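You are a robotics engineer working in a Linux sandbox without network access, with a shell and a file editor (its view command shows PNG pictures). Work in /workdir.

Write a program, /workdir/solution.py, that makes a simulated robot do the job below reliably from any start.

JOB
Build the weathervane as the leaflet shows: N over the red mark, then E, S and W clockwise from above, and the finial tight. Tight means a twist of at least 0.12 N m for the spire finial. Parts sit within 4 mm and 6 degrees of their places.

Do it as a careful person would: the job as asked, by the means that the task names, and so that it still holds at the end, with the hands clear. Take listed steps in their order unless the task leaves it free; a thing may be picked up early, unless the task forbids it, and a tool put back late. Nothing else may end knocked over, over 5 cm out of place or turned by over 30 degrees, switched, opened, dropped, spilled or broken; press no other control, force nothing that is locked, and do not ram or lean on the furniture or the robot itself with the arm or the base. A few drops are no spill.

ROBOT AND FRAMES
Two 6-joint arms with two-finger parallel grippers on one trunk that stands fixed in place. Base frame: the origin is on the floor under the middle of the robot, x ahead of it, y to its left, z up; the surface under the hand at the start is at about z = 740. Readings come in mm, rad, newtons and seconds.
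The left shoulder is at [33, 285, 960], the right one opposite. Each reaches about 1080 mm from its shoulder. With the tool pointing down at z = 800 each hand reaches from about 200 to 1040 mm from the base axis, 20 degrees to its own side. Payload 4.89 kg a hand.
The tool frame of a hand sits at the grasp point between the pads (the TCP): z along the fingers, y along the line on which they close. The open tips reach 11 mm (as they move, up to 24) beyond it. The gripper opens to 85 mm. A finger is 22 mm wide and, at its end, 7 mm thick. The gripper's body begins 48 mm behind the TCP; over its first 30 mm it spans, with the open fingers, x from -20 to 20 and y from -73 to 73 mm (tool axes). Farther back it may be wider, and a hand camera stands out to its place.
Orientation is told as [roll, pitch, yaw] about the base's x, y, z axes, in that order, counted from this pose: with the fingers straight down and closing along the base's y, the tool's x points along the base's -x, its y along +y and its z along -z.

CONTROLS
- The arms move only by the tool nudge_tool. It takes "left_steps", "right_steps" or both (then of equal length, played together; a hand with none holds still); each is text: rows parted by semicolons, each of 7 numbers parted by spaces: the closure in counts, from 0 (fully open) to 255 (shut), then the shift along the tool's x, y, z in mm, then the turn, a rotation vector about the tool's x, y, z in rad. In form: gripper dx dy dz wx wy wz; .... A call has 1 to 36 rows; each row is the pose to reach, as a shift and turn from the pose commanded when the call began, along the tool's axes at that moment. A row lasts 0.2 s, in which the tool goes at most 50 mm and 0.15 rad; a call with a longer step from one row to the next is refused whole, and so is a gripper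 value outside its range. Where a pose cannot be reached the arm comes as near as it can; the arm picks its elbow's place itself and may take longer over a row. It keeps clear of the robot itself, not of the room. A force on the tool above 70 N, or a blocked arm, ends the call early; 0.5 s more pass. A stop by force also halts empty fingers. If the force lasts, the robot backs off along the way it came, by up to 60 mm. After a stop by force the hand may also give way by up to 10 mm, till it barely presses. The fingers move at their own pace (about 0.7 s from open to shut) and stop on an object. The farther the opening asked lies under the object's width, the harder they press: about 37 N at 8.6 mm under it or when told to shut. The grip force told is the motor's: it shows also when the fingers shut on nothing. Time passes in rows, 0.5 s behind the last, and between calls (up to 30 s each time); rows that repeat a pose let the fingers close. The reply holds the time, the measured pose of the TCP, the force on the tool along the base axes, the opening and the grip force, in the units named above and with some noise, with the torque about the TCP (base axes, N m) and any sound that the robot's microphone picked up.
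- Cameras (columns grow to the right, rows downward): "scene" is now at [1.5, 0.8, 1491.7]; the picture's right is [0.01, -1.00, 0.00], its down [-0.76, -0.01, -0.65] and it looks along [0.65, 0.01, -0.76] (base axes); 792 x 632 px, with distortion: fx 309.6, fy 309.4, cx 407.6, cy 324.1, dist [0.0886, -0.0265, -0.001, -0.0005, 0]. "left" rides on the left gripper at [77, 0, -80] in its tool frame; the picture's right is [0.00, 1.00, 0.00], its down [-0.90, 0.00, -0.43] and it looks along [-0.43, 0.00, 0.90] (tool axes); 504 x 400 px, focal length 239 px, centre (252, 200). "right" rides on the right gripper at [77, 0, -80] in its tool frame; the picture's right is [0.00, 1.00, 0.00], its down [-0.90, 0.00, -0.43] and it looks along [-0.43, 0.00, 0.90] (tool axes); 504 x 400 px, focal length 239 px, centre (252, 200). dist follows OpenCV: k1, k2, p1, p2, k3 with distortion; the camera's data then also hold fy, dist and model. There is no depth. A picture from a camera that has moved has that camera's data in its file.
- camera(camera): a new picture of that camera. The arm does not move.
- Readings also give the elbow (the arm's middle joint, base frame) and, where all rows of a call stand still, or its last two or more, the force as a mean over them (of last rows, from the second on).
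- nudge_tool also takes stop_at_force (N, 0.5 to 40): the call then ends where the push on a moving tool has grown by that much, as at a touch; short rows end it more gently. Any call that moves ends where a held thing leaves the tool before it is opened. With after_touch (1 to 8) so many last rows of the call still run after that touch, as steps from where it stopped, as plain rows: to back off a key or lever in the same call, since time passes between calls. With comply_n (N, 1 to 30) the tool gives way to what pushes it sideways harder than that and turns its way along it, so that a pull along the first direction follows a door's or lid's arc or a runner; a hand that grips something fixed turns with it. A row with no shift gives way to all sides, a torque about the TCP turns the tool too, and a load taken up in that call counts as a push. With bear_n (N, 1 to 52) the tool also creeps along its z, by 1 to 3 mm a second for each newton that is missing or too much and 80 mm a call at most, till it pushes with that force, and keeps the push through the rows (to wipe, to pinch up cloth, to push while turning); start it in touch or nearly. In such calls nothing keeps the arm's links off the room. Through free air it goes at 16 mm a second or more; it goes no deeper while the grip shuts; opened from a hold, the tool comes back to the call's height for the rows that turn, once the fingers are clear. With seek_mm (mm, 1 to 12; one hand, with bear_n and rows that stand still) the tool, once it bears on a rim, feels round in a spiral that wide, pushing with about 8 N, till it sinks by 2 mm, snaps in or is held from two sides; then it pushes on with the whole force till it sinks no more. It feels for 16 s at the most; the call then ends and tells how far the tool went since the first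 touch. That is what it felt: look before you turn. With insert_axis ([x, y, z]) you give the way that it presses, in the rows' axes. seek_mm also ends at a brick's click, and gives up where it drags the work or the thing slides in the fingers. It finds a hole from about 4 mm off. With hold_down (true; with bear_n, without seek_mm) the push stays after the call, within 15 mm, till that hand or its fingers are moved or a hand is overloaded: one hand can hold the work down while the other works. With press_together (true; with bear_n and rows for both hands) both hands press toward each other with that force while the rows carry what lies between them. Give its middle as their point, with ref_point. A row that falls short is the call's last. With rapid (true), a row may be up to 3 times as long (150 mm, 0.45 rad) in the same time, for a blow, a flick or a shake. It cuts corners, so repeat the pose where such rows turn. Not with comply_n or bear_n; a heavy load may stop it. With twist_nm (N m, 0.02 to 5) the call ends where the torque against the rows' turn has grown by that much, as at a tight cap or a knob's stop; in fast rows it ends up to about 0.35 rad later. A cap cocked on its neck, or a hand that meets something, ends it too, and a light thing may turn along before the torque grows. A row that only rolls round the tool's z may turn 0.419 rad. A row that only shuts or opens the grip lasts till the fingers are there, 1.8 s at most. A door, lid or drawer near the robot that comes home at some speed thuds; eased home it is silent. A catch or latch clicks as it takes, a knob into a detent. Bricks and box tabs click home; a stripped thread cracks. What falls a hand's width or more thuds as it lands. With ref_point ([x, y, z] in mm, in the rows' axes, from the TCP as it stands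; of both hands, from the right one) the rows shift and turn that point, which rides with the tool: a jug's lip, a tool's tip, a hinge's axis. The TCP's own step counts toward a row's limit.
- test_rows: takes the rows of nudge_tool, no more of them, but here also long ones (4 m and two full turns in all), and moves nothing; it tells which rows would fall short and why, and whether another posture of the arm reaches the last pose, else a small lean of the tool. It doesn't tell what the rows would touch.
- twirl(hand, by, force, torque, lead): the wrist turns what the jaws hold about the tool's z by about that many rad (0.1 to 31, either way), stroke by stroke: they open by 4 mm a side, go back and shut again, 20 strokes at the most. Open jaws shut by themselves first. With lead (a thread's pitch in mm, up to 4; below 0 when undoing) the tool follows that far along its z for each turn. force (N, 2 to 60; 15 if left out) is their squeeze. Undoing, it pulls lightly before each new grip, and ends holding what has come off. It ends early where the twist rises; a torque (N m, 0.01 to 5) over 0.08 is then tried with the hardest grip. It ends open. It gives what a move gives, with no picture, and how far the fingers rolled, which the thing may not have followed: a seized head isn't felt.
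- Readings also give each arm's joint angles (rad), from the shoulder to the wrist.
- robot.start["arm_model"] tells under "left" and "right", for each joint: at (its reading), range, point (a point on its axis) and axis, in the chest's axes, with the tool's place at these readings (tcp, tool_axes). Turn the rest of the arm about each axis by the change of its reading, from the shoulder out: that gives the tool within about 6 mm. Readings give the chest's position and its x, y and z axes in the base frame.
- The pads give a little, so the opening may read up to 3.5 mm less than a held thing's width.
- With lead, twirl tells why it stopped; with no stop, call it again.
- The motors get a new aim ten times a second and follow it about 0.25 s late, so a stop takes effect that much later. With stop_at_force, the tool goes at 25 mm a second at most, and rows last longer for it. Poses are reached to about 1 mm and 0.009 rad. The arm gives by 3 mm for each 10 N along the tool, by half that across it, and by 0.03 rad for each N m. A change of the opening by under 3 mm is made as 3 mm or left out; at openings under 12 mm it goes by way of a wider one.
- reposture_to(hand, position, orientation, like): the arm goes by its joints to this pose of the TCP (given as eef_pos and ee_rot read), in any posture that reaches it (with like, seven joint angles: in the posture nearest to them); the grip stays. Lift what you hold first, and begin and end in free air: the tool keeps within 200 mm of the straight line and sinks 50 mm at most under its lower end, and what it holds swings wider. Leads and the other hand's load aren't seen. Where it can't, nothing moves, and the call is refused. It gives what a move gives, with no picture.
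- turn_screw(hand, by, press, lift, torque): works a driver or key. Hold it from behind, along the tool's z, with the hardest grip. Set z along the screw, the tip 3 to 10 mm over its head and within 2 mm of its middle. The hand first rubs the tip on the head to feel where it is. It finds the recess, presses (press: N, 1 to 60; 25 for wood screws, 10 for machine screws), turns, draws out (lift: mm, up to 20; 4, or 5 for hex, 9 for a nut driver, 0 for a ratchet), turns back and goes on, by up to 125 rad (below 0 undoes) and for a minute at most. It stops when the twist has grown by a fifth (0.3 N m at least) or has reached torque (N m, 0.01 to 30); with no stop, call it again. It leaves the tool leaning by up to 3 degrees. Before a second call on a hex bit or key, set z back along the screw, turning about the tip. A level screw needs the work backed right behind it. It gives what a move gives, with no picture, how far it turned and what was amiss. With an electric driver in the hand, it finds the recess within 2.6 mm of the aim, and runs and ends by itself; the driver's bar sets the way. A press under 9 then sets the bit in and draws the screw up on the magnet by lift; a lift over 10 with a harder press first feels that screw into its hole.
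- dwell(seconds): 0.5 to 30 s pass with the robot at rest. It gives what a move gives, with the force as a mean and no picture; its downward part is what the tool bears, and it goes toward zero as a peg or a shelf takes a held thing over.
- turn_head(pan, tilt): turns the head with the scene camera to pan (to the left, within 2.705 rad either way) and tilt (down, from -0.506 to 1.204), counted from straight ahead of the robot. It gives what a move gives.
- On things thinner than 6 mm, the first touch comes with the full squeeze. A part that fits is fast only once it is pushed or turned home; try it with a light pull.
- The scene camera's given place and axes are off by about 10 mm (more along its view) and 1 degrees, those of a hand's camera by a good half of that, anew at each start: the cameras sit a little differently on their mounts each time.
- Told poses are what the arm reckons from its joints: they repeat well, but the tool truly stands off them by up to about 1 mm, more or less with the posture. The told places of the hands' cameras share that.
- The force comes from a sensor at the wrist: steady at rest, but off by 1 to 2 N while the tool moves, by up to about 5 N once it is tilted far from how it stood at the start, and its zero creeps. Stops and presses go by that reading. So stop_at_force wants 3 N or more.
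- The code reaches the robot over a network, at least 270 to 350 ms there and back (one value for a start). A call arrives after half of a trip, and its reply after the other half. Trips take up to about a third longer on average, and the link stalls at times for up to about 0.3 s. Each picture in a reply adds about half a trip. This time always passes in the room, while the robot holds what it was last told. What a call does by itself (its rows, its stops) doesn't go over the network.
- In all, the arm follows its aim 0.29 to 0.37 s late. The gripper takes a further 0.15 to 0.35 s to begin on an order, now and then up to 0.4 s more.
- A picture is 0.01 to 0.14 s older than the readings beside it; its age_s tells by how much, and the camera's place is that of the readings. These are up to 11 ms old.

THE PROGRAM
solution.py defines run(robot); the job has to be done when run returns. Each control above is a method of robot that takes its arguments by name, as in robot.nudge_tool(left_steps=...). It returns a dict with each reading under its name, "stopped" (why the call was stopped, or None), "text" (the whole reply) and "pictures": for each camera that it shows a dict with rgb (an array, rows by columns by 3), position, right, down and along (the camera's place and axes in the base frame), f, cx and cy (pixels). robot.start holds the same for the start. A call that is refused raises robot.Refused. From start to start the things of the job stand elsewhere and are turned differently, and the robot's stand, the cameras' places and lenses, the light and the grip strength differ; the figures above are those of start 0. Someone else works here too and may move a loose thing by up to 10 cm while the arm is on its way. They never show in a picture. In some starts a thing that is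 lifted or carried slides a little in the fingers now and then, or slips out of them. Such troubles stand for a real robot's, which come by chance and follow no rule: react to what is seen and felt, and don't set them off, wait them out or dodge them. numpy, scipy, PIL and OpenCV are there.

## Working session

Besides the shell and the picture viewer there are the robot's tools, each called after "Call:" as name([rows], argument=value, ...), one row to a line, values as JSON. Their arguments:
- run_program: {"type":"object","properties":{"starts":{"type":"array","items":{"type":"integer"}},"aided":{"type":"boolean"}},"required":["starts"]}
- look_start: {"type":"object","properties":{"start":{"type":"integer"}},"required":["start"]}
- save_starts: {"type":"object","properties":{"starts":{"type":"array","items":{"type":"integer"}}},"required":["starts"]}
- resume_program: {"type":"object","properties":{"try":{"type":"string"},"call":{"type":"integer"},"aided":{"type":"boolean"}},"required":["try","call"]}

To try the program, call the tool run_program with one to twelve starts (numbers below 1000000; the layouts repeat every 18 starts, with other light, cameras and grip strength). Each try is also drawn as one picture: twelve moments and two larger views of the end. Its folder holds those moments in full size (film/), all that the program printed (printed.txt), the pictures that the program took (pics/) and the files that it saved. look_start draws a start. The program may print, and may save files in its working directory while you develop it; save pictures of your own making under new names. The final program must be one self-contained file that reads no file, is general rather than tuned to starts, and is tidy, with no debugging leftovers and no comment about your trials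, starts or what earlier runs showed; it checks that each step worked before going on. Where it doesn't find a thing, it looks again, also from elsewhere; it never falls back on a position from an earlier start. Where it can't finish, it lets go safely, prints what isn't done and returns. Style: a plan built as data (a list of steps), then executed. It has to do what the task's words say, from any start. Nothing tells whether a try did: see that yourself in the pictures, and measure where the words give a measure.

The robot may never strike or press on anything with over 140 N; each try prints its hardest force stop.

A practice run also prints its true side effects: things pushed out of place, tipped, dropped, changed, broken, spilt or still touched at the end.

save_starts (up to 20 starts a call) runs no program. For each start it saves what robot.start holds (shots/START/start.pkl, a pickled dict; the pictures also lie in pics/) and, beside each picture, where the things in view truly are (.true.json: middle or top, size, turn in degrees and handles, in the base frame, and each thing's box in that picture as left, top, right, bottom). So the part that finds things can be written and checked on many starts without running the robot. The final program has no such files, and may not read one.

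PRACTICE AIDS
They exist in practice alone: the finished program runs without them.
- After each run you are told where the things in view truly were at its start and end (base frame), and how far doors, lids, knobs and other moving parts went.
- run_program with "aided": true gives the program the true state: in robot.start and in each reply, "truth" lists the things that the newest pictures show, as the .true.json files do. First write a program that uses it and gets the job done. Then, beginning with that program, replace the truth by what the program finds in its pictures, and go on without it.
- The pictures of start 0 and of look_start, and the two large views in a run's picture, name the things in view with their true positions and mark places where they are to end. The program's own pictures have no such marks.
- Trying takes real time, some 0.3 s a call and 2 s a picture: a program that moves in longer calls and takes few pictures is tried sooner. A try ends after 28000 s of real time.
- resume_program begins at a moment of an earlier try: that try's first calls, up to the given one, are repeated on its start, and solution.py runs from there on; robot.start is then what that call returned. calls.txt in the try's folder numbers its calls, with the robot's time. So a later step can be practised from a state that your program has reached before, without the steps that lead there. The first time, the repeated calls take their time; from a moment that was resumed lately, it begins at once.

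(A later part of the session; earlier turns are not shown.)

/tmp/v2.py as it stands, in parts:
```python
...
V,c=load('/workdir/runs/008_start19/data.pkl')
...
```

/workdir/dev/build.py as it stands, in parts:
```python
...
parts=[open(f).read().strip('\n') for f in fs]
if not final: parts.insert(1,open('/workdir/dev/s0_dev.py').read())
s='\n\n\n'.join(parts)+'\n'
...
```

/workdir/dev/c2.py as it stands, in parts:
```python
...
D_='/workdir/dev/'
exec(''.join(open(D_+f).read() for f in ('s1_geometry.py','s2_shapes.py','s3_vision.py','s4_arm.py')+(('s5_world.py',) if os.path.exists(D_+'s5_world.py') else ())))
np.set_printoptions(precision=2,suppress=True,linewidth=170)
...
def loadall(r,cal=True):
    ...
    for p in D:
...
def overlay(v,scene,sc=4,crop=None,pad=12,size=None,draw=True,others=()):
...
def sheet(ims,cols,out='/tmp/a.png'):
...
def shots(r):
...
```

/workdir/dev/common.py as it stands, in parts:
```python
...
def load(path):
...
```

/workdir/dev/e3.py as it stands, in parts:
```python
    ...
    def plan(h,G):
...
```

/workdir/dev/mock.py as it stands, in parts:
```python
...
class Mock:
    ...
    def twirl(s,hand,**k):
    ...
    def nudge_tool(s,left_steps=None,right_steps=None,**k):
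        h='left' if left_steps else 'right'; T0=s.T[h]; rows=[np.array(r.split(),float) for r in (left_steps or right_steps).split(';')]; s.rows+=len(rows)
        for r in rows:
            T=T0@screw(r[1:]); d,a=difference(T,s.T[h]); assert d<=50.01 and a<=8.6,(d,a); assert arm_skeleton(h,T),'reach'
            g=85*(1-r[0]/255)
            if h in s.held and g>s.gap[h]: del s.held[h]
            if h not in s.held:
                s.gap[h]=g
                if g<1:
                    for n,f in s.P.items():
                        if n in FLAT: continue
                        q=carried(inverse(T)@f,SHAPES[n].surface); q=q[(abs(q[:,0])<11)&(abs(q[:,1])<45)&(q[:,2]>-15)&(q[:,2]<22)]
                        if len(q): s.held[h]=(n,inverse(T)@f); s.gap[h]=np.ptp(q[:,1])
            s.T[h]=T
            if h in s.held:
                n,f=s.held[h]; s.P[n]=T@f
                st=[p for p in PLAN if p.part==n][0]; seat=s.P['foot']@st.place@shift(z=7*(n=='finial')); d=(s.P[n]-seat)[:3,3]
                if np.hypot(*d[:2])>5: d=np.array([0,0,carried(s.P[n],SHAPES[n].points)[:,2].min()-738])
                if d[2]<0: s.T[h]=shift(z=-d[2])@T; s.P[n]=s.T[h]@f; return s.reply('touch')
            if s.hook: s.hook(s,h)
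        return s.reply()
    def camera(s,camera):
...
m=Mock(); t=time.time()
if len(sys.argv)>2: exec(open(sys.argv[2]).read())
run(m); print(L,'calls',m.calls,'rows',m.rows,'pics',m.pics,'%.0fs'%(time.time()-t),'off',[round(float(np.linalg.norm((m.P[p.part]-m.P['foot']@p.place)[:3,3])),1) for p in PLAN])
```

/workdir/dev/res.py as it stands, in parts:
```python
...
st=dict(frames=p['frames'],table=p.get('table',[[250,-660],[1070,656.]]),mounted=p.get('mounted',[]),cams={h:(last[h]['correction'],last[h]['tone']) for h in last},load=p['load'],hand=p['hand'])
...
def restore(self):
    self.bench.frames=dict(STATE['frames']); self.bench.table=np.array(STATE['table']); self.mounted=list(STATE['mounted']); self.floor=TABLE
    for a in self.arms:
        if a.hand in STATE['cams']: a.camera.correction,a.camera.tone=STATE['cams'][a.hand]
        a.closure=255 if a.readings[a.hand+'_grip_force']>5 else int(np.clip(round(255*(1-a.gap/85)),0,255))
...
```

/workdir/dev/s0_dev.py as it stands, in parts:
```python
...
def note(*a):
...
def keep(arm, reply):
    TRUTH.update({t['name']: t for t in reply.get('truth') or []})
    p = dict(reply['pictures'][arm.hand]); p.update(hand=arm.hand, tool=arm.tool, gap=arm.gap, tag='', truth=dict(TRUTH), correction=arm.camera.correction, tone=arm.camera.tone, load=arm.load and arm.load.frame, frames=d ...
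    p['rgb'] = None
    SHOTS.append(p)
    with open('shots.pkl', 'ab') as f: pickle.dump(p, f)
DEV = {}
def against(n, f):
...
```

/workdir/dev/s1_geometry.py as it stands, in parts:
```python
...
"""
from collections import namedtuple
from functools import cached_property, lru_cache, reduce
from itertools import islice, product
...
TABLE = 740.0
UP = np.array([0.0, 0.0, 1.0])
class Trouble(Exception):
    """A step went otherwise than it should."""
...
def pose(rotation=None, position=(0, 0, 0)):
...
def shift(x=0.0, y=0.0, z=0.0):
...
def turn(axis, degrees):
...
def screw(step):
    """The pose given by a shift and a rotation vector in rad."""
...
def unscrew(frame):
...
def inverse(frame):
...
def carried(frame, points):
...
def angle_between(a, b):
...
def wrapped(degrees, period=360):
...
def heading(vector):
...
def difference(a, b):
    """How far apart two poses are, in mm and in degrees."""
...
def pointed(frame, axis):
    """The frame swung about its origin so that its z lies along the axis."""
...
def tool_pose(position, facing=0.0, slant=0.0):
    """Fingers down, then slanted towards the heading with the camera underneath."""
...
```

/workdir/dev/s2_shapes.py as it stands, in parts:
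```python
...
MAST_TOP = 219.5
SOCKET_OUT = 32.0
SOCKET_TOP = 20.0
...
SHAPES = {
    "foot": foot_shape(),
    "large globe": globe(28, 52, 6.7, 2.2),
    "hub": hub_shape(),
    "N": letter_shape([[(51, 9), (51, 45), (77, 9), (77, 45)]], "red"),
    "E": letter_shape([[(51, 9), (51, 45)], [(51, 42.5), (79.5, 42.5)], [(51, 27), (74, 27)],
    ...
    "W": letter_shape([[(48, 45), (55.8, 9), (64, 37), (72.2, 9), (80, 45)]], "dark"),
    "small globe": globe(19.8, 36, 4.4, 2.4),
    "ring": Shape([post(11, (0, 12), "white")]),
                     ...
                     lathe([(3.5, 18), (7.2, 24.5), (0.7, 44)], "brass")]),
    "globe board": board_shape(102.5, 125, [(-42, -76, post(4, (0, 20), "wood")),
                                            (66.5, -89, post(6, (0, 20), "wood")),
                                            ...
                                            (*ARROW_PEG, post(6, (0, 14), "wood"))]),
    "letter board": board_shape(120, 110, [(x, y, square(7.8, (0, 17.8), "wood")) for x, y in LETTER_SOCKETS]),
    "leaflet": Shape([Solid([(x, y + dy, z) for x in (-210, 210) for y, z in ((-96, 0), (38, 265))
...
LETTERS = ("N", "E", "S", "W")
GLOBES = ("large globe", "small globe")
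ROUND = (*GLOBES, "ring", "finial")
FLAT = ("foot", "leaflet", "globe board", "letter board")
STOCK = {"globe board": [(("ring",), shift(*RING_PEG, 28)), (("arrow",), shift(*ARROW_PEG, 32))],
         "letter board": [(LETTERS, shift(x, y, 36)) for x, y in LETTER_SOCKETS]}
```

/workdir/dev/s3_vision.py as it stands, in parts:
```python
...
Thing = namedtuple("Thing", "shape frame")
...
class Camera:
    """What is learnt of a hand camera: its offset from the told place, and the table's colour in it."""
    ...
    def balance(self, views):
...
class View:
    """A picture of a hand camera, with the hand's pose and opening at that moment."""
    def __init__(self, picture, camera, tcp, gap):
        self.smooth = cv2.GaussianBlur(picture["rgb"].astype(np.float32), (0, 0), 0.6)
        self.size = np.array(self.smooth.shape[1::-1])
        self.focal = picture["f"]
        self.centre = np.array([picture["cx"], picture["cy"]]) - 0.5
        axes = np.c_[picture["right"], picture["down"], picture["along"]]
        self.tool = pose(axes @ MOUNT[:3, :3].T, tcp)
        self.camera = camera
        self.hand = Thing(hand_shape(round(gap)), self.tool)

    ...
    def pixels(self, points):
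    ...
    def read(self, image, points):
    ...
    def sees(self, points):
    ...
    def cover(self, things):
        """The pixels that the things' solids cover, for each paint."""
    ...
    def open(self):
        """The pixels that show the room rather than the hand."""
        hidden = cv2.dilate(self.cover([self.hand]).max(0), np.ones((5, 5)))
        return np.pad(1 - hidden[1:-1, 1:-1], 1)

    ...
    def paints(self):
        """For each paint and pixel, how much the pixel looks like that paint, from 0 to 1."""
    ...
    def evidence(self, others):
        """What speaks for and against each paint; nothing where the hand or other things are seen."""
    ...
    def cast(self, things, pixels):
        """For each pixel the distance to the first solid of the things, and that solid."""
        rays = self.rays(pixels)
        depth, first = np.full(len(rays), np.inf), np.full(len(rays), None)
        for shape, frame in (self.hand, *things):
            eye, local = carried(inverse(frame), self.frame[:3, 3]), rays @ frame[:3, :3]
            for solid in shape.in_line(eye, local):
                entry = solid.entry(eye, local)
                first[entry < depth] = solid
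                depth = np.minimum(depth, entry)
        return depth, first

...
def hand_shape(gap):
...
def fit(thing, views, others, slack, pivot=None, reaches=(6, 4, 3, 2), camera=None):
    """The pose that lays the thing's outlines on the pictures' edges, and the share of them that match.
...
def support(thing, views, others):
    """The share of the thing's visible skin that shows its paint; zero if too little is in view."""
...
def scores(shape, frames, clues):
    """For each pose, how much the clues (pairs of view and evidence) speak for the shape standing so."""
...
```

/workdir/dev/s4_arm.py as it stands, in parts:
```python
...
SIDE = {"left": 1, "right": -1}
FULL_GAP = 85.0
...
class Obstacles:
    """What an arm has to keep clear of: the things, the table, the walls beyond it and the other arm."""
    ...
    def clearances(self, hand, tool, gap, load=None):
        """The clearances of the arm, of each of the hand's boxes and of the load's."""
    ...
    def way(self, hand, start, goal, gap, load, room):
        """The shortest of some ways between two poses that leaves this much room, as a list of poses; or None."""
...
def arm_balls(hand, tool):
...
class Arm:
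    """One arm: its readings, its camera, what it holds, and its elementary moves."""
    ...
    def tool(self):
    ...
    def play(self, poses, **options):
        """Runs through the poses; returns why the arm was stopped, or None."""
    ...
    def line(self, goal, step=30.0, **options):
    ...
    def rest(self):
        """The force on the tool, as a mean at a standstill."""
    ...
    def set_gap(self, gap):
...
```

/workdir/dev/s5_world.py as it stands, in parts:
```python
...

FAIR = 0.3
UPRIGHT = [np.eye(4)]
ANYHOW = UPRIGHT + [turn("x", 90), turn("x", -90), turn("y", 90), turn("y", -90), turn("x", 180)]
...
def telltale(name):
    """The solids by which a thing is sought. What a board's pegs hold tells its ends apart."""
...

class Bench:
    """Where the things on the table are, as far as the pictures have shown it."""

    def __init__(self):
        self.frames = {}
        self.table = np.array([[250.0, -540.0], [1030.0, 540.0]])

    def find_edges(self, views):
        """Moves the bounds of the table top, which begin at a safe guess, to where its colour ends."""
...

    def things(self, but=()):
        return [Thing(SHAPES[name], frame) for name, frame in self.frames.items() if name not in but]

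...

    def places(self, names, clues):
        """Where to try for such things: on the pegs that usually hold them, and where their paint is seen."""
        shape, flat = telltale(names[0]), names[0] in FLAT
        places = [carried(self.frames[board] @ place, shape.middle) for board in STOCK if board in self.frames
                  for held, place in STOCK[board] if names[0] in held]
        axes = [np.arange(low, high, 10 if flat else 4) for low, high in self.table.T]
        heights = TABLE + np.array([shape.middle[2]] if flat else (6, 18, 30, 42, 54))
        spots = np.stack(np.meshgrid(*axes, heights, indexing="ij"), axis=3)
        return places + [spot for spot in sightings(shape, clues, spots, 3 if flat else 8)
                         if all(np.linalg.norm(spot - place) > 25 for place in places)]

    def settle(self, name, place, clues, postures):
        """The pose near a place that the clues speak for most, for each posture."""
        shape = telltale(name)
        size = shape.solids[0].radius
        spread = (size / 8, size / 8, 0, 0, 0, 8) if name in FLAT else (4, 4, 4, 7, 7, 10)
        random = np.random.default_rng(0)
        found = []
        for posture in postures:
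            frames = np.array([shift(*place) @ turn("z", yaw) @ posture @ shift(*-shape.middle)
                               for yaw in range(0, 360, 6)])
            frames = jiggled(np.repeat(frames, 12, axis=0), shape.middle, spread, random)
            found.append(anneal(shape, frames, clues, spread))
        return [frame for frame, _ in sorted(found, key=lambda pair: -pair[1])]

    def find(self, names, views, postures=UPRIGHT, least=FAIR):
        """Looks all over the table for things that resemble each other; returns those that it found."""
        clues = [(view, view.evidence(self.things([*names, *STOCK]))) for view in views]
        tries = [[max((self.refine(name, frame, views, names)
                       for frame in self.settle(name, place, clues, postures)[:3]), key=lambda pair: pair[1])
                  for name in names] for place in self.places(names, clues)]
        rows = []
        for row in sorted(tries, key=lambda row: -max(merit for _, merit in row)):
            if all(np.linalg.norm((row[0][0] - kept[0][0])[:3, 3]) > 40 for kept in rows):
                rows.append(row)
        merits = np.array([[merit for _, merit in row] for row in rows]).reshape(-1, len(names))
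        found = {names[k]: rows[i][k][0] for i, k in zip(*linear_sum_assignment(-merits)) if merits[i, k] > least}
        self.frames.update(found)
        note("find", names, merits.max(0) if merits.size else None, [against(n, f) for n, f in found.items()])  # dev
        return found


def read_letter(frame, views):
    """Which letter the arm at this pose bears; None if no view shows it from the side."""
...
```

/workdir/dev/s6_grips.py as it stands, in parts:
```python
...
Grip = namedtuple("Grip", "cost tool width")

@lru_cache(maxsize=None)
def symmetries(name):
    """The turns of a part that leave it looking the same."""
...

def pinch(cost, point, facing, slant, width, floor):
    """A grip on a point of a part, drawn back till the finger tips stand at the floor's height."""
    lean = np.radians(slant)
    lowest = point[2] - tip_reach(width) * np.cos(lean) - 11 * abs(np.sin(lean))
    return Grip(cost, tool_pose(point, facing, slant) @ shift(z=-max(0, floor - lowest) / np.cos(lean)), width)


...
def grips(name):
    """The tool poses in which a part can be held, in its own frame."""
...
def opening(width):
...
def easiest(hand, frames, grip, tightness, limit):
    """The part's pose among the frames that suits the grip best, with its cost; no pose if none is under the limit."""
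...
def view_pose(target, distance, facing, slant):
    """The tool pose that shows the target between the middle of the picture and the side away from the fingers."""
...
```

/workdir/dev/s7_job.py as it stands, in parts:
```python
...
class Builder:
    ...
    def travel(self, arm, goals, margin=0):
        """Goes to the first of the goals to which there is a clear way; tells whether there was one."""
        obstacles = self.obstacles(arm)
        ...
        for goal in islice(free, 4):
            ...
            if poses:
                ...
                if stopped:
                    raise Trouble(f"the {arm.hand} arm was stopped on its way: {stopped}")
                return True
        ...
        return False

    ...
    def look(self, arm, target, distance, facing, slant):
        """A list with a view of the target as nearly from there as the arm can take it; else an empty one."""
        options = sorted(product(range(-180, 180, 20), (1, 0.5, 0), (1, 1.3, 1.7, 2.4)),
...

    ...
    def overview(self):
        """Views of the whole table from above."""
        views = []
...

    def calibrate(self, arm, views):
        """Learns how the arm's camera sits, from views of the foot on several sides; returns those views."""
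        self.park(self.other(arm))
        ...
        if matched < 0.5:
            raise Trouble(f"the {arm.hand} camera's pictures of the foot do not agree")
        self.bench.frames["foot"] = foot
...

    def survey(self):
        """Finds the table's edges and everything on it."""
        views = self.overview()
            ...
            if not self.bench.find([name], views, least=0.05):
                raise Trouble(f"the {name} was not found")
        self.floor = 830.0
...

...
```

```bash
cd /workdir/dev && python - <<'E'
s=open('s3_vision.py').read()
s=s.replace("        self.hand = Thing(hand_shape(round(gap)), self.tool)","        self.hand = [Thing(hand_shape(round(gap)), self.tool)]")
s=s.replace("self.cover([self.hand])","self.cover(self.hand)").replace("for shape, frame in (self.hand, *things):","for shape, frame in (*self.hand, *things):")
open('s3_vision.py','w').write(s)

s=open('s5_world.py').read()
s=s.replace("FAIR = 0.3\n","FAIR, GOOD = 0.3, 0.55\n")
s=s.replace('''        self.frames = {}
        self.table =''','''        self.frames = {}
        self.mounted = []
        self.last_seen = {}
        self.table =''')
old=s[s.index("    def things(self"):s.index("    def places(")]
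new='''    def things(self, but=(), changed=()):
        frames = {**self.frames, **dict(changed)}
        return [Thing(SHAPES[name], frame) for name, frame in frames.items() if name not in but]

    def moved(self, name, frame):
        """The poses that change if a thing stands so: the foot carries what is mounted on it."""
        riders = self.mounted if name == "foot" else []
        return {name: frame, **{rider: frame @ inverse(self.frames[name]) @ self.frames[rider] for rider in riders}}

    def enter(self, name, frame):
        """Takes note of a thing's pose, and that the table reaches at least as far as a thing that stands flat."""
        self.frames.update(self.moved(name, frame))
        self.last_seen[name] = frame[:3, 3]
        if name in FLAT:
            corners = np.vstack([carried(frame, SHAPES[name].points)[:, :2], self.table])
            self.table = np.array([corners.min(0), corners.max(0)])

    def refine(self, name, frame, views, but=(), slack=None):
        """The fitted pose, and how well it explains the pictures, from 0 to 1."""
        changed = self.moved(name, frame)
        slack = slack or ((10, 10, 0.3, 0.01, 0.01, 5) if name in FLAT else (5, 5, 5, 8, 8, 8))
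        reaches = (24, 16, 12, 8, 5, 3, 2) if name == "leaflet" else (6, 4, 3, 2)
        others = self.things([name, *but], changed)
        frame, matched = fit(Thing(SHAPES[name], frame), views, others, slack, reaches=reaches)
        return frame, matched * support(Thing(telltale(name), frame), views, self.things([name, *but, *STOCK], changed))

    def update(self, name, views, slack=None):
        """Fits a thing anew to fresh views, trying other postures too where there is doubt."""
        frame, merit = self.refine(name, self.frames[name], views, slack=slack)
        note("update", len(views), merit, np.array(difference(frame, self.frames[name])), against(name, frame))  # dev
        if merit < GOOD and not slack or name in GLOBES and name not in self.mounted:
            clues = [(view, view.evidence(self.things([name, *STOCK]))) for view in views]
            for start in self.settle(name, carried(frame, SHAPES[name].middle), clues, ANYHOW)[:3]:
                other, better = self.refine(name, start, views)
                note("  other", better, np.array(difference(other, frame)), against(name, other))  # dev
                if better > merit + 0.03:
                    frame, merit = other, better
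        if merit < FAIR:
            raise Trouble(f"the {name} is not where it was")
        self.enter(name, levelled(name, frame))

    def check(self, views):
        """Forgets the parts that are gone from their places, and follows the larger things to their new ones."""
        for name in [name for name in self.frames if name not in self.mounted]:
            frame, merit = self.refine(name, self.frames[name], views)
            note("check", merit, against(name, frame))  # dev
            if merit > FAIR and difference(frame, self.frames[name])[0] > 4:
                self.enter(name, frame)
            if merit < GOOD and name in FLAT:
                self.find([name], views, least=merit + 0.1)
            elif merit < FAIR:
                del self.frames[name]

'''
s=s.replace(old,new)
s=s.replace('''        self.frames.update(found)
''','''        for name, frame in found.items():
            self.enter(name, frame)
''')
s=s.replace('''        for posture in postures:
''','''        for posture in UPRIGHT if name in FLAT else postures:
''')
s=s.replace('''class Bench:''','''def levelled(name, frame):
    """The pose with the last errors taken out if the thing is seen to stand on the table or on a board."""
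    middle = SHAPES[name].middle
    for other in symmetries(name):
        level = pointed(frame @ other @ shift(*middle), UP) @ shift(*-middle)
        for floor in (TABLE, TABLE + 18):
            if abs(level[2, 3] - floor) < 2 and difference(level, frame @ other)[1] < (7 if name in GLOBES else 3):
                return shift(z=floor - level[2, 3]) @ level
    return frame


class Bench:''')
open('s5_world.py','w').write(s)

g=open('s6_grips.py').read()
sym=g[g.index("@lru_cache(maxsize=None)\ndef symmetries"):g.index("def pinch")]
open('s6_grips.py','w').write(g.replace(sym,''))
s=open('s2_shapes.py').read().rstrip('\n')+'\n\n\n'+sym.rstrip('\n')+'\n'
open('s2_shapes.py','w').write(s)
s=open('s1_geometry.py').read().replace("from collections import namedtuple","from collections import Counter, namedtuple").replace("cached_property, lru_cache, reduce","cached_property, lru_cache")
open('s1_geometry.py','w').write(s)
s=open('s0_dev.py').read().replace("DEV['builder'].mounted","DEV['builder'].bench.mounted")
open('s0_dev.py','w').write(s)
s=open('res.py').read().replace("self.mounted=list","self.bench.mounted=list")
open('res.py','w').write(s)
E
cat > s7_look.py <<'E'
# ---------------------------------------------------------------- looking round

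KINDS = [["globe board"], ["letter board"], ["arrow"], list(LETTERS), ["hub"], ["large globe"], ["small globe"],
         ["finial"], ["ring"]]
OVER_ALL, OVER_PARTS = 1030.0, 830.0


def parking(hand):
    return [tool_pose((450, SIDE[hand] * y, 1180)) for y in range(460, 270, -20)]


class Scout:
    """Moves the arms through free air and keeps the knowledge of the bench up to date."""

    def __init__(self, robot):
        self.arms = [Arm(robot, hand) for hand in SIDE]
        self.bench = Bench()
        self.floor = OVER_ALL
        DEV["builder"] = self  # dev

    def other(self, arm):
        return self.arms[arm is self.arms[0]]

    def obstacles(self, arm, other_tool, but=()):
        return Obstacles(self.bench.things(but), self.bench.table, self.floor,
                         arm_balls(self.other(arm).hand, other_tool))

    def travel(self, arm, goals, margin=0):
        """Goes to the first of the goals to which there is a clear way; tells whether there was one."""
        obstacles = self.obstacles(arm, self.other(arm).tool)
        for room in (15, 5):
            free = (goal for goal in goals if obstacles.clearances(arm.hand, goal, arm.gap, arm.load).min() > margin)
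            for goal in islice(free, 4):
                poses = obstacles.way(arm.hand, arm.aim, goal, arm.gap, arm.load, room)
                if poses:
                    stopped = arm.play(poses)
                    if stopped:
                        raise Trouble(f"the {arm.hand} arm was stopped on its way: {stopped}")
                    return True
        note("no way", arm.hand, goals[0][:3, 3])  # dev
        return False

    def park(self, arm):
        if SIDE[arm.hand] * arm.aim[1, 3] < 270 or arm.aim[2, 3] < 1170:
            self.travel(arm, parking(arm.hand), 10)

    def view(self, arm):
        """A new view. What the hand holds is measured in it, and from then on counts as a part of the hand."""
        view = arm.view()
        if arm.load:
            arm.load = measured(arm.load, view, self.bench.things())
            view.hand.append(Thing(arm.load.shape, view.tool @ arm.load.frame))
        return view

    def look(self, arm, target, distance, facing, slant):
        """A list with a view of the target as nearly from there as the arm can take it; else an empty one."""
        self.park(self.other(arm))
        options = sorted(product(range(-180, 180, 20), (1, 0.5, 0), (1, 1.3, 1.7, 2.4)),
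                         key=lambda o: abs(o[0]) / 20 + (1 - o[1]) * slant / 10 + (o[2] - 1) * 5)
        goals = [view_pose(target, distance * far, facing + aside, slant * share) for aside, share, far in options]
        return [self.view(arm)] if self.travel(arm, goals, 15) else []

    def overview(self, stations=((520, 330), (800, 300), (680, 60)), height=1090, facing=0):
        """Views of the whole table from above."""
        views = []
        for arm in sorted(self.arms, key=lambda arm: arm.aim[2, 3]):
            side = SIDE[arm.hand]
            self.park(self.other(arm))
            for x, y in stations:
                goals = [tool_pose((x - back, side * (y - back), height), side * facing, -10) for back in (0, 40, 80)]
                if self.travel(arm, goals):
                    views.append(self.view(arm))
        return views

    def calibrate(self, arm, views):
        """Learns how the arm's camera sits, from views of the foot on several sides; returns those views."""
        side, foot = SIDE[arm.hand], self.bench.frames["foot"]
        close = []
        for height, *how in ((50, 290, 0, 0), (50, 290, 85 * side, 0), (90, 220, 35 * side, 35),
                             (90, 220, -50 * side, 35), (160, 170, -50 * side, 45), (50, 290, -85 * side, 0)):
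            close += self.look(arm, carried(foot, (0, 0, height)), *how)
        own = close + [view for view in views if view.camera is arm.camera]
        foot, matched = fit(Thing(SHAPES["foot"], foot), own, [], (15, 15, 0.5, 0.01, 0.01, 5),
                            reaches=(16, 12, 8, 6, 4, 3, 2, 2), camera=arm.camera)
        note("calibrate", arm.hand, len(close), matched, unscrew(arm.camera.correction) * [1, 1, 1, 57, 57, 57], against("foot", foot))  # dev
        if matched < 0.7:
            arm.camera.correction = np.eye(4)
            raise Trouble(f"the {arm.hand} camera's pictures of the foot do not agree")
        self.bench.enter("foot", foot)
        return close

    def survey(self, facing):
        """Finds the table's edges and everything on it."""
        self.floor, self.bench = OVER_ALL, Bench()
        views = self.overview(facing=facing)
        for arm in self.arms:
            arm.camera.balance([view for view in views if view.camera is arm.camera])
        self.bench.find_edges(views)
        for name in ("foot", "leaflet"):
            if not self.bench.find([name], views, least=0.05):
                raise Trouble(f"the {name} was not found")
        note("table", self.bench.table.ravel())  # dev
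        self.floor = OVER_PARTS
        close = [view for arm in self.arms[::-1] for view in self.calibrate(arm, views)]
        views += close[::3]
        self.bench.find(["leaflet"], views)
        for names in KINDS:
            self.bench.find(names, views)
        self.seek(views)

    def take_stock(self):
        """Looks over the whole table again after something unforeseen."""
        self.floor = OVER_ALL
        views = self.overview()
        self.bench.check(views)
        self.seek(views)

    def missing(self, names):
        held = [arm.load.shape for arm in self.arms if arm.load]
        return [name for name in names if name not in self.bench.frames and SHAPES[name] not in held]

    def seek(self, views):
        """Seeks what is missing: in the given views, then round where it was last seen, then all over the table."""
        def nearby():
            places = [self.bench.last_seen[name] for name in self.missing(self.bench.last_seen)]
            return [view for x, y, _ in places for facing, slant in ((0, 0), (50, 25), (-50, 25))
                    for view in self.look(self.arms[int(y < 0)], np.array([x, y, TABLE]), 260, facing, slant)]

        def all_over():
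            return self.overview(((430, 400), (650, 420), (880, 330), (880, 80), (470, 100)), 990, 30)

        self.floor = OVER_PARTS
        for more in (lambda: views, nearby, all_over):
            fresh = more() if self.missing(SHAPES) else []
            for names in filter(None, map(self.missing, KINDS if fresh else [])):
                self.bench.find(names, fresh, ANYHOW)
        self.floor = TABLE

    def inspect(self, arm, name, views=()):
        """Measures a part from close by on two sides; returns the views."""
        frame = self.bench.frames[name]
        arm.set_gap(FULL_GAP)
        target = carried(frame, (35, 0, 15) if name in LETTERS else SHAPES[name].middle)
        if name in (*LETTERS, "arrow"):
            across = wrapped(heading(frame[:3, 0]) + 90, 180)
            sides = [(across, 30), (across - 90 * np.sign(across), 0)]
        else:
            sides = [(-45 * SIDE[arm.hand], 30), (45 * SIDE[arm.hand], 0)]
            if target[2] > OVER_PARTS - 20:
                sides = [(-40 * SIDE[arm.hand], 45), (20 * SIDE[arm.hand], 45)]
        views = [view for facing, slant in sides for view in self.look(arm, target, 160, facing, slant)]
        self.bench.update(name, views)
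        return views
E
cat >> s3_vision.py <<'E'


def measured(load, view, others):
    """A held thing with its pose in the hand as the view shows it. It can slide and turn between the pads."""
    shape, held = load
    pivot = view.tool @ shift(z=10)

    def refined(frame):
        middle = pose(view.tool[:3, :3], carried(frame, shape.middle))
        frame, matched = fit(Thing(shape, frame), [view], others, (1.5, 0.3, 1.5, 0.3, 3, 0.3), middle)
        return matched * support(Thing(shape, frame), [view], others), frame

    merit, frame = refined(view.tool @ held)
    note("load", merit, unscrew(inverse(pivot) @ frame @ inverse(held) @ inverse(view.tool) @ pivot) * [1, 1, 1, 57, 57, 57])  # dev
    offsets = range(-15, 16, 3)
    slides = np.array([shift(x, 0, z) @ turn("y", a) for a in range(-60, 61, 5) for x in offsets for z in offsets])
    starts = pivot @ slides @ inverse(pivot) @ view.tool @ held
    for start in starts[np.argsort(-scores(shape, starts, [(view, view.evidence(others))]))[:12:3]]:
        better, other = refined(start)
        if better > max(merit + 0.05, 0.4):
            merit, frame = better, other
            note("  slid", merit, unscrew(inverse(pivot) @ frame @ inverse(held) @ inverse(view.tool) @ pivot) * [1, 1, 1, 57, 57, 57])  # dev
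    return Thing(shape, inverse(view.tool) @ frame)
E
rm s7_job.py; cat > s8_job.py <<'E'
# ---------------------------------------------------------------- the job

Step = namedtuple("Step", "part on place entry twist", defaults=[0])
Move = namedtuple("Move", "cost arm grip frame")

SOCKET = shift(SOCKET_OUT, 0, SOCKET_TOP)
PLAN = [
    Step("large globe", "foot", shift(z=50), MAST_TOP - 50),
    Step("hub", "foot", shift(z=102), MAST_TOP - 102),
    Step("N", "hub", turn("z", 0) @ SOCKET, 20),
    Step("E", "hub", turn("z", -90) @ SOCKET, 20),
    Step("S", "hub", turn("z", 180) @ SOCKET, 20),
    Step("W", "hub", turn("z", 90) @ SOCKET, 20),
    Step("small globe", "foot", shift(z=128), MAST_TOP - 128),
    Step("ring", "foot", shift(z=164), MAST_TOP - 164),
    Step("arrow", "foot", shift(z=176), MAST_TOP - 176),
    Step("finial", "foot", shift(z=210.4), MAST_TOP - 210.4, twist=0.2),
]
PITCH = 1.5


class Builder(Scout):
    """Carries out the steps of the plan."""

    def __init__(self, robot):
        super().__init__(robot)
        self.active = self.arms[0]
        self.used = Counter()
        self.tight = False

    # ------------------------------------------------------------ planning

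    def seat(self, step):
        return self.bench.frames[step.on] @ step.place if step.on else step.place

    def seated(self, step, height=3.0):
        """Whether the part was last seen in its place, or no more than so much above it."""
        errors = [unscrew(inverse(self.seat(step) @ other) @ self.bench.frames[step.part])
                  for other in symmetries(step.part)]
        error = min(errors, key=lambda e: np.linalg.norm(e[3:]))
        return (np.linalg.norm(error[:2]) < 3.5 and -3.5 < error[2] < height
                and np.degrees(np.linalg.norm(error[3:])) < (15 if step.part in ROUND else 6))

    def stopovers(self, step):
        """Places where the part can stand for a while, to be gripped anew."""
        if step.part in LETTERS:
            vacant = [other.place for other in PLAN if other.part in LETTERS and other.part not in self.bench.mounted]
            return [step._replace(place=place @ turn("z", yaw)) for place in vacant for yaw in (0, 90, -90)]
        if step.part == "arrow":
            return [step._replace(place=step.place @ turn("z", yaw)) for yaw in range(45, 360, 45)]
        return [Step(step.part, None, shift(*spot), 10) for spot in self.bench.free_spots()]

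    def hover_height(self, step):
        return (MAST_TOP - 102 if step.part in LETTERS else step.entry) + 15

    def best_seat(self, arm, obstacles, step, grip, limit=np.inf):
        """The cost of putting the part down with this grip and the pose that it then has; none if it cannot be done."""
        def tightness(tool):
            path = [tool @ shift(z=-back) for back in (0, 25, 50)]
            path += [shift(z=z) @ tool for z in np.linspace(self.hover_height(step), 0, 10, endpoint=False)]
            return obstacles.tightness(arm.hand, path, opening(grip.width) - 4)

        if step.twist and (angle_between(-grip.tool[:3, 2], UP) > 4 or np.linalg.norm(grip.tool[:2, 3]) > 2.5):
            return limit, None
        return easiest(arm.hand, [self.seat(step) @ other for other in symmetries(step.part)], grip, tightness, limit)

    def best_move(self, step):
        """The arm and grip with which the part is best brought to the step's place; None if there are none."""
        name, best = step.part, Move(np.inf, None, None, None)
        frames = [self.bench.frames[name] @ other for other in symmetries(name)]
        for arm in self.arms:
            obstacles = self.obstacles(arm, parking(self.other(arm).hand)[0], [name])
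            for number, grip in enumerate(grips(name)):
                def tightness(tool):
                    path = [tool @ shift(z=-z) for z in (0, 15, 30, 55)] + [shift(z=z) @ tool for z in (20, 45)]
                    return (obstacles.tightness(arm.hand, path, opening(grip.width))
                            + obstacles.tightness(arm.hand, [tool], grip.width) / 2)

                cost = grip.cost + 5 * self.used[name, arm.hand, number]
                taking, frame = easiest(arm.hand, frames, grip, tightness, best.cost - cost)
                if frame is not None:
                    putting, seat = self.best_seat(arm, obstacles, step, grip, best.cost - cost - taking)
                    if seat is not None:
                        best = Move(cost + taking + putting, arm, number, frame)
        return best if best.arm else None

    # ------------------------------------------------------------ taking a part

    def identify(self, step):
        """Inspects the step's part, making sure of a letter by reading it; returns the views."""
        name, frames = step.part, self.bench.frames
        for _ in LETTERS:
            if name not in frames:
                break
            if not self.seated(step, 10):
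                move = self.best_move(step)
                self.active = move.arm if move else self.arms[int(frames[name][1, 3] < 0)]
            views = self.inspect(self.active, name)
            letter = name in LETTERS and read_letter(frames[name], views)
            if not letter or letter in (name, *self.bench.mounted):
                return views
            swapped = {letter: frames.pop(name), name: frames.pop(letter, None)}
            frames.update({key: frame for key, frame in swapped.items() if frame is not None})
        raise Trouble(f"the {name} was not found")

    def take(self, step, views):
        """Picks the part up so that it can go to its place, or else to a stopover."""
        name = step.part
        move = next(filter(None, map(self.best_move, [step, *self.stopovers(step)])), None)
        if move is None:
            raise Trouble(f"there is no grip for the {name}")
        arm, grip = move.arm, grips(name)[move.grip]
        note("move", name, arm.hand, move.cost, move.grip, "slant %.0f" % angle_between(-grip.tool[:3, 2], UP))  # dev
        self.used[name, arm.hand, move.grip] += 1
        self.active = arm
        self.park(self.other(arm))
        arm.set_gap(opening(grip.width))
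        if not self.travel(arm, [move.frame @ grip.tool @ shift(z=-55)]):
            raise Trouble(f"there is no way to the {name}")
        view = self.view(arm)
        seen, merit = self.bench.refine(name, move.frame, [view])
        note("before", merit, np.array(difference(seen, move.frame)))  # dev
        if merit < FAIR / 2 or difference(seen @ shift(*SHAPES[name].middle), move.frame @ shift(*SHAPES[name].middle))[0] > 6:
            raise Trouble(f"the {name} has moved")
        frame = levelled(name, self.bench.refine(name, move.frame, views + [view])[0])
        note("final", np.array(difference(frame, move.frame)), against(name, frame))  # dev
        self.grasp(arm, name, frame, grip)
        self.view(arm)

    def grasp(self, arm, name, frame, grip):
        """Goes in, grips and lifts; lets go and backs out if any of that fails."""
        outside, inside = arm.aim, frame @ grip.tool
        if not arm.line(inside, stop_at_force=8):
            held = inverse(arm.tool) @ frame
            arm.set_gap(0)
            note("gap", arm.gap, unscrew(inverse(arm.aim) @ arm.tool) * [1, 1, 1, 57, 57, 57], arm.force)  # dev
            if abs(arm.gap - grip.width) < 3:
                arm.load, arm.width = Thing(SHAPES[name], held), arm.gap
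                del self.bench.frames[name]
                on_mast = np.linalg.norm((frame - self.bench.frames["foot"])[:2, 3]) < 10
                lift = TABLE + MAST_TOP + 15 - frame[2, 3] if on_mast else 45
                if not arm.line(shift(z=lift) @ inside, 15, stop_at_force=20):
                    return
                arm.line(inside, stop_at_force=8)
                arm.load, self.bench.frames[name] = None, frame
            arm.set_gap(opening(grip.width))
        arm.line(outside, stop_at_force=15)
        raise Trouble(f"the {name} could not be picked up")

    # ------------------------------------------------------------ putting it on

    def hold_turn(self, arm, step):
        """The turn of the held part at the step's place that suits the present grip; None if none does."""
        obstacles = self.obstacles(arm, parking(self.other(arm).hand)[0])
        seat = self.best_seat(arm, obstacles, step, Grip(0, inverse(arm.load.frame), arm.width))[1]
        return None if seat is None else inverse(self.seat(step)) @ seat

    def sight(self, arm, step):
        """Measures the held part and what it goes on, in one view."""
        views = [self.view(arm)]
        if step.on:
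            self.bench.update("foot", views, (1.5, 1.5, 0.1, 0.01, 0.01, 0.3))
        if step.on == "hub":
            self.bench.enter("hub", self.bench.refine("hub", self.bench.frames["hub"], views,
                                                      slack=(0.3, 0.3, 0.2, 0.5, 0.5, 1.5))[0])
            note("hub", against("hub", self.bench.frames["hub"]))  # dev

    def put(self, arm, step):
        """Brings the held part over the step's place, lowers it and lets go."""
        name = step.part

        def above(height):
            return shift(z=height) @ self.seat(step) @ other @ inverse(arm.load.frame)

        self.park(self.other(arm))
        for _ in range(4):
            other = self.hold_turn(arm, step)
            if other is None or not self.travel(arm, [above(self.hover_height(step))]):
                raise Trouble(f"there is no way to the place of the {name}")
            self.sight(arm, step)
            if max(difference(arm.aim, above(self.hover_height(step)))) < 4:
                break
        else:
            raise Trouble(f"the {name} does not stay put in the fingers")
        hover = above(self.hover_height(step))
        arm.line(hover)
        try:
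            if arm.line(above(step.entry + 10), stop_at_force=8):
                raise Trouble(f"the {name} met something above its place")
            if name in LETTERS:
                self.sight(arm, step)
            arm.line(above(step.entry + 4))
            self.lower(arm, above(0), step.entry + 3 if step.twist else 6)
        except Trouble:
            arm.line(shift(z=(hover - arm.aim)[2, 3]) @ arm.aim, stop_at_force=25)
            raise
        arm.load = None
        self.bench.enter(name, self.seat(step))
        if step.twist:
            self.tighten(arm, step)
        arm.set_gap(opening(arm.width) - 4)
        arm.line(arm.aim @ shift(z=-50), stop_at_force=15)

    def lower(self, arm, home, within):
        """Lowers the held part till it bears on something no higher than so much above the tool's home pose."""
        free, depth = arm.rest(), 2.5
        for attempt in range(5):
            stopped = arm.line(shift(z=-depth) @ home, 3, stop_at_force=11)
            height = (arm.tool - home)[2, 3]
            note("lower", bool(stopped), arm.force - free, (arm.tool - home)[:3, 3])  # dev
            if height < within and (stopped or (arm.rest() - free)[2] > 3):
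                return
            if not stopped:
                depth += 2
            elif attempt % 2:
                arm.play([arm.aim] * 2, bear_n=9, seek_mm=4, insert_axis=list(-arm.aim[2, :3]))
                note("seek", arm.readings["text"][:300])  # dev
                arm.aim = pose(home[:3, :3], arm.tool[:3, 3])
                home = shift(*(arm.tool - home)[:2, 3]) @ home
        raise Trouble("the part does not go home")

    def tighten(self, arm, step):
        for _ in range(6):
            arm.readings = arm.robot.twirl(hand=arm.hand, by=12, torque=step.twist, lead=PITCH)
            note("twirl", arm.readings["stopped"], "|", arm.readings["text"][:400], arm.tool[:3, 3], arm.force, arm.gap)  # dev
            if arm.readings["stopped"]:
                break
        arm.aim = arm.tool
        self.tight = True

    # ------------------------------------------------------------ the steps

    def carry_out(self, step):
        """Goes on from whatever state the part is in till it is seen in its place."""
        misses = troubles = 0
        for _ in range(20):
            try:
                arm = self.active
                if arm.load:
                    places = [step] * (misses < 2) + self.stopovers(step)
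                    place = next((p for p in places if self.hold_turn(arm, p) is not None), None)
                    misses += 1
                    if place is None:
                        raise Trouble(f"the {step.part} cannot be put down")
                    self.put(arm, place)
                    continue
                views = self.identify(step)
                if self.seated(step):
                    self.bench.enter(step.part, self.seat(step))
                    self.bench.mounted.append(step.part)
                    return
                misses = 0
                self.take(step, views)
            except Trouble as trouble:
                print(f"Fitting the {step.part}: {trouble}")
                note("TROUBLE", trouble)  # dev
                troubles += 1
                if troubles > 3:
                    break
                self.take_stock()
        raise Trouble(f"the {step.part} could not be fitted")


def run(robot):
    builder = Builder(robot)
    try:
        builder.survey(0)
        for step in PLAN:
            builder.carry_out(step)
        for arm in builder.arms:
            builder.park(arm)
    except Trouble as trouble:
        print("Not done:", trouble)
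E
python - <<'E'
s=open('/workdir/dev/s5_world.py').read()
s=s.replace('''    def places(self''','''    def free_spots(self):
        """Some spots of the table in easy reach that are far from everything."""
        spots = np.array(list(product(range(420, 860, 20), range(-440, 460, 20), [TABLE])))
        tree = cKDTree(np.vstack([carried(frame, shape.surface)[:, :2] for shape, frame in self.things()]))
        room = np.minimum(tree.query(spots[:, :2])[0], np.minimum(spots[:, :2] - self.table[0],
                                                                    self.table[1] - spots[:, :2]).min(1))
        chosen = []
        for _ in range(4):
            chosen.append(spots[room.argmax()])
            room[np.linalg.norm(spots - chosen[-1], axis=1) < 120] = 0
        return chosen

    def places(self''')
open('/workdir/dev/s5_world.py','w').write(s)
s=open('/workdir/dev/mock.py').read()
s=s.replace("seat=s.P['foot']@st.place@","seat=s.P['foot']@shift(z=102*(st.on=='hub'))@st.place@").replace("m.P['foot']@p.place","m.P[p.on]@p.place if p.on=='foot' else m.P[p.part]-m.P['foot']@shift(z=102)@p.place").replace("(m.P[p.part]-m.P[p.on]@p.place if","(m.P[p.part]-m.P[p.on]@p.place if")
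open('/workdir/dev/mock.py','w').write(s)
E
python build.py && cat > m2.sh <<'E'
#!/bin/bash
# m2.sh L1 L2 ...: mock runs, two at a time
cd /workdir/dev; printf '%s\n' "$@" | OMP_NUM_THREADS=1 OPENBLAS_NUM_THREADS=1 xargs -P2 -I{} sh -c 'python mock.py {} $HOOK > /tmp/o{}.txt 2>&1'
for l in "$@"; do tail -n 4 /tmp/o$l.txt; done
E
chmod +x m2.sh; ./m2.sh 5 0; cat /tmp/m0/log.txt | cut -c1-200 | head -90
```

```text
1588 lines
Fitting the large globe: the part does not go home
Fitting the large globe: the part does not go home
5 calls 336 rows 2197 pics 120 114s off [0.1, 0.3, 0.2, 0.2, 0.2, 0.2, 0.1, 0.1, 0.2, 0.2]
Fitting the large globe: the part does not go home
Fitting the large globe: the part does not go home
Not done: the large globe could not be fitted
0 calls 163 rows 1076 pics 54 70s off [186.6, 428.0, 366.8, 235.0, 395.9, 292.1, 260.1, 304.8, 310.4, 251.4]
[5] find ['foot'] [0.6] ['foot d[ 3.5 -1.1  0.8] tilt 0/0 yaw 0.3']
[5] find ['leaflet'] [0.7] ['leaflet d[ 6.4 -2.9  0.1] tilt 0/0 yaw 0.2']
[5] table [ 250. -772. 1046.  544.]
[11] calibrate right 6 0.92 [ 1.9 -2.7  4.9  0.3 -0.2  0.2] foot d[ 0.  -0.   0.2] tilt 0/0 yaw 0.0
[17] calibrate left 6 0.94 [ 2.  -2.9  4.9  0.3 -0.2  0.2] foot d[-0.  -0.   0.1] tilt 0/0 yaw -0.0
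[17] find ['leaflet'] [0.8] ['leaflet d[ 0.3 -0.1  0. ] tilt 0/0 yaw 0.1']
[17] find ['globe board'] [0.9] ['globe board d[-0.   0.1  0.1] tilt 0/0 yaw -0.0']
[17] find ['letter board'] [0.3] []
[17] find ['arrow'] [0.8] ['arrow d[0.  0.  0.1] tilt 0/0 yaw 0.0']
[17] find ['N', 'E', 'S', 'W'] [0.7 0.6 0.6 0.7] ['W d[-0.  -0.   0.1] tilt 2/2 yaw 0.1', 'N d[ 0.  -0.   0.1] tilt 2/2 yaw -0.0', 'E d[-0.1 -0.2 -0.1] tilt 2/2 yaw -0.1']
[17] find ['hub'] [0.8] ['hub d[ 0.  -0.   0.2] tilt 16/16 yaw 0.1']
[17] find ['large globe'] [0.9] ['large globe d[-0.2 -0.1  0.3] tilt 2/0 yaw 0.0']
[17] find ['small globe'] [0.9] ['small globe d[-0.   0.   0.1] tilt 0/0 yaw 0.0']
[17] find ['finial'] [0.9] ['finial d[ 0.  -0.   0.1] tilt 0/0 yaw 0.0']
[17] find ['ring'] [1.] ['ring d[0.1 0.1 0.1] tilt 0/0 yaw 0.0']
[17] find ['letter board'] [0.8] ['letter board d[ 0. -0.  0.] tilt 0/0 yaw -180.0']
[17] find ['S'] [0.5] ['S d[-0.1 -0.2 -0. ] tilt 2/2 yaw -0.2']
[19] update 2 0.85 [1.1 1.9] large globe d[0.  0.  0.1] tilt 0/0 yaw 0.0
[19]   other 0.84 [ 0. 65.] large globe d[0.  0.  0.1] tilt 0/0 yaw 0.0
[19]   other 0.84 [ 52. 180.] large globe d[0.  0.  0.1] tilt 180/0 yaw 0.0
[19]   other 0.97 [ 32.1 114.5] large globe d[-0.   0.   0.1] tilt 76/0 yaw 0.0
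[19] move large globe left 12.93 5 slant 52
[20] before 0.92 [2.4 5.5]
[20] final [1.6 3.6] large globe d[0.  0.  0.1] tilt 79/0 yaw 0.0
[20] gap 55.71 [ 0.  0.  0.  0.  0. -0.] [0 0 0]
[21] load 0.94 [-0.1 -0.   0.   0.  -1.6 -0. ]
[22] load 0.94 [-0.1 -0.  -0.   0.  -1.1 -0. ]
[22] update 1 0.94 [0.1 0.1] foot d[-0.1  0.1  0.1] tilt 0/0 yaw 0.0
[22] lower False [0 0 0] [ 0.  -0.  -2.5]
[22] lower False [0 0 0] [ 0.  -0.  -4.5]
[22] lower False [0 0 0] [ 0.  -0.  -6.5]
[22] lower False [0 0 0] [ 0.  -0.  -8.5]
[22] lower False [0 0 0] [  0.   -0.  -10.5]
[22] TROUBLE the part does not go home
[23] load 0.93 [-0.  -0.  -0.   0.  -0.6 -0. ]
[24] load 0.93 [-0.  -0.  -0.   0.  -0.4 -0. ]
[25] load 0.93 [-0.   0.   0.   0.  -0.1 -0. ]
[28] check 0.93 foot d[0.  0.  0.1] tilt 0/0 yaw 0.0
[28] check 0.84 leaflet d[ 0.4 -0.1  0. ] tilt 0/0 yaw 0.1
[28] check 0.97 globe board d[-0.   0.   0.1] tilt 0/0 yaw 0.0
[28] check 0.76 arrow d[ 0.  -0.   0.1] tilt 0/0 yaw 0.0
[28] check 0.72 W d[-0.  -0.1  0.1] tilt 2/2 yaw 0.1
[28] check 0.68 N d[ 0.  -0.1  0.1] tilt 2/2 yaw -0.0
[28] check 0.69 E d[ 0.  -0.1  0.1] tilt 2/2 yaw -0.0
[28] check 0.81 hub d[0.  0.  0.1] tilt 16/16 yaw 0.1
[28] check 0.98 small globe d[-0.   0.   0.1] tilt 0/0 yaw 0.0
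[28] check 0.89 finial d[0.  0.1 0.2] tilt 1/0 yaw 0.0
[28] check 0.97 ring d[0.1 0.  0.2] tilt 0/0 yaw 0.0
[28] check 0.86 letter board d[ 0.  -0.   0.1] tilt 0/0 yaw -180.0
[28] check 0.57 S d[0.1 0.  0.4] tilt 1/2 yaw -0.2
[29] load 0.93 [-0.  -0.   0.   0.  -0.1 -0. ]
[29] update 1 0.93 [0.1 0.1] foot d[-0.1 -0.  -0. ] tilt 0/0 yaw 0.1
[29] lower False [0 0 0] [-0.  -0.  -2.5]
[29] lower False [0 0 0] [-0.  -0.  -4.5]
[29] lower False [0 0 0] [-0.  -0.  -6.5]
[29] lower False [0 0 0] [-0.  -0.  -8.5]
[29] lower False [0 0 0] [ -0.   -0.  -10.5]
[29] TROUBLE the part does not go home
[30] load 0.93 [ 0.  0. -0.  0. -0. -0.]
[31] load 0.93 [-0. -0.  0.  0. -0. -0.]
[32] load 0.93 [ 0.  0. -0.  0.  0. -0.]
[35] check 0.93 foot d[0.  0.  0.1] tilt 0/0 yaw 0.0
[35] check 0.85 leaflet d[ 0.4 -0.1  0. ] tilt 0/0 yaw 0.1
[35] check 0.97 globe board d[-0.   0.   0.1] tilt 0/0 yaw 0.0
[35] check 0.76 arrow d[ 0.  -0.   0.1] tilt 0/0 yaw 0.0
[35] check 0.72 W d[-0.  -0.1  0.1] tilt 2/2 yaw 0.1
[35] check 0.69 N d[ 0.  -0.   0.1] tilt 2/2 yaw -0.0
[35] check 0.69 E d[ 0.  -0.1  0. ] tilt 2/2 yaw 0.0
[35] check 0.81 hub d[ 0.  -0.   0.1] tilt 16/16 yaw 0.1
[35] check 0.98 small globe d[-0.   0.   0.1] tilt 0/0 yaw 0.0
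[35] check 0.89 finial d[0.  0.1 0.2] tilt 0/0 yaw 0.0
[35] check 0.96 ring d[0.1 0.  0.2] tilt 0/0 yaw 0.0
[35] check 0.86 letter board d[ 0.  -0.   0.1] tilt 0/0 yaw -180.0
[35] check 0.57 S d[0.1 0.  0.4] tilt 1/2 yaw -0.2
[36] load 0.93 [-0. -0.  0.  0. -0. -0.]
[36] left stop touch [-1.8  0.  -1.7] [0 0 0]
[36] lower True [0 0 0] [-0.  0. -0.]
[38] update 2 0.48 [1.  2.7] large globe d[ 0. -0.  0.] tilt 3/74 yaw 0.0
[38]   other 0.98 [ 32.4 122. ] large globe d[ 0.  -0.   0.1] tilt 75/74 yaw 0.0
[38]   other 0.98 [0.  0.6] large globe d[ 0.  -0.   0.1] tilt 75/74 yaw 0.0
[38]   other 0.98 [ 0.  20.9] large globe d[ 0.  -0.   0.1] tilt 75/74 yaw 0.0
[38] move large globe left 14.64 9 slant 65
[39] before 0.99 [0.1 0.7]
[39] final [0.1 0.7] large globe d[ 0.  -0.   0.1] tilt 75/74 yaw 0.0
[39] gap 56.00 [ 0. -0.  0.  0.  0.  0.] [0 0 0]
[40] load 0.98 [ 0.  -0.  -0.   0.   0.1  0. ]
[41] load 0.98 [-0. -0.  0.  0.  0.  0.]
[41] update 1 0.80 [0.2 0. ] foot d[ 0.1 -0.   0. ] tilt 0/0 yaw 0.1
[41] left stop touch [ 2.3  0.  -1.1] [0 0 0]
[41] lower True [0 0 0] [-0.  0.  0.]
```

```bash
cd /workdir/dev && cat > /tmp/t.py <<'E'
exec(open('/workdir/dev/c2.py').read())
import glob
S=[];f=open('/tmp/m0/shots.pkl','rb')
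try:
    while 1: S.append(pickle.load(f))
except EOFError: pass
def note(*a): print(*a)
def against(n,f): return (n,f[:3,3],heading(f[:3,0]))
cams={h:Camera() for h in SIDE}
for p in S[:19]: cams[p['hand']].correction=p['correction']; cams[p['hand']].tone=p['tone']
for h in cams: cams[h].correction=screw(np.array([2,-3,5,.005,-.004,.003]))
V=[View(dict(p,rgb=cv2.imread('/tmp/m0/%03d.png'%i)[::-1,::-1,::-1]),cams[p['hand']],p['tool'][:3,3],p['gap']) for i,p in enumerate(S[:18])]
views=V[:6]+V[6::3]
b=Bench(); b.table=np.array(S[18]['table']); fr=S[18]['frames']
b.frames={n:fr[n] for n in ('foot','leaflet','globe board')}
n='letter board'; print(against(n,fr[n]))
clues=[(v,v.evidence(b.things([n,*STOCK]))) for v in views]
for p in b.places([n],clues):
    for f in b.settle(n,p,clues,UPRIGHT):
        g,m=b.refine(n,f,views); print(p,against(n,f),scores(telltale(n),f[None],clues),against(n,g),m)
for a in (0,180): print(scores(telltale(n),(fr[n]@turn('z',a))[None],clues))
E
python /tmp/t.py
```

```text
('letter board', array([ 519.01, -356.02,  740.04]), np.float64(72.00612339867196))
[590. 218. 749.] ('letter board', array([573.15, 237.41, 740.  ]), np.float64(92.88977475239253)) [398.25] ('letter board', array([569.39, 247.72, 740.  ]), np.float64(92.84862841354345)) 0.0743564009314722
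[ 550. -312.  749.] ('letter board', array([ 532.7 , -314.68,  740.  ]), np.float64(72.05676377330067)) [397.] ('letter board', array([ 531.99, -316.05,  740.  ]), np.float64(72.00210337268155)) 0.2841872033256504
[460. 318. 749.] ('letter board', array([569.13, 242.94, 740.  ]), np.float64(-5.023368883764847)) [383.42] ('letter board', array([566.33, 235.59, 739.96]), np.float64(-10.512061619877592)) 0.08696656786806319
[326.64]
[400.55]
```

```bash
cd /workdir/dev && cat > /tmp/t2.py <<'E'
exec(open('/workdir/dev/c2.py').read())
ims=[]
for r in ['/workdir/runs/005_start6','/workdir/runs/008_start19','/workdir/runs/008_start31']:
    V,cal,cams=loadall(r); print(r,[v.tag for v in V], list(cal) if isinstance(cal,dict) else type(cal))
    for n in GLOBES:
        t=[t for v in V for t in (v.truth or []) if t['name']==n][-1]; c=np.array(t['centre'],float); print(t)
        near=sorted([v for v in V if v.sees(c[None])[0]],key=lambda v:np.linalg.norm(v.frame[:3,3]-c))[:4]
        for v in near:
            p=v.pixels(c); rr=240*34/np.linalg.norm(v.frame[:3,3]-c)*1.2
            a=overlay(v,[],crop=np.r_[p-rr,p+rr],size=170,draw=False); keep=v.smooth; v.paints; v.smooth=np.repeat(v.paints[-1][...,None],3,2)*255
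            ims+= [a,overlay(v,[],crop=np.r_[p-rr,p+rr],size=170,draw=False)]; v.smooth=keep
sheet(ims,8)
E
python /tmp/t2.py | cut -c1-400
```

```text
/workdir/runs/005_start6 ['survey', 'survey', 'survey', 'foot', 'foot', 'foot', 'foot', 'foot', 'large globe', 'large globe', 'compass hub', 'compass hub', 'small globe', 'small globe', 'spire finial', 'spire finial', 'nylon bearing ring', 'nylon bearing ring', 'wind arrow', 'wind arrow', 'survey', 'survey', 'survey', 'foot', 'foot', 'foot', 'foot', 'foot', 'foot', 'north arm', 'north arm', 'east Traceback (most recent call last):
  File "/tmp/t2.py", line 6, in <module>
    t=[t for v in V for t in (v.truth or []) if t['name']==n][-1]; c=np.array(t['centre'],float); print(t)
                                                ~^^^^^^^^
TypeError: string indices must be integers, not 'str'
```

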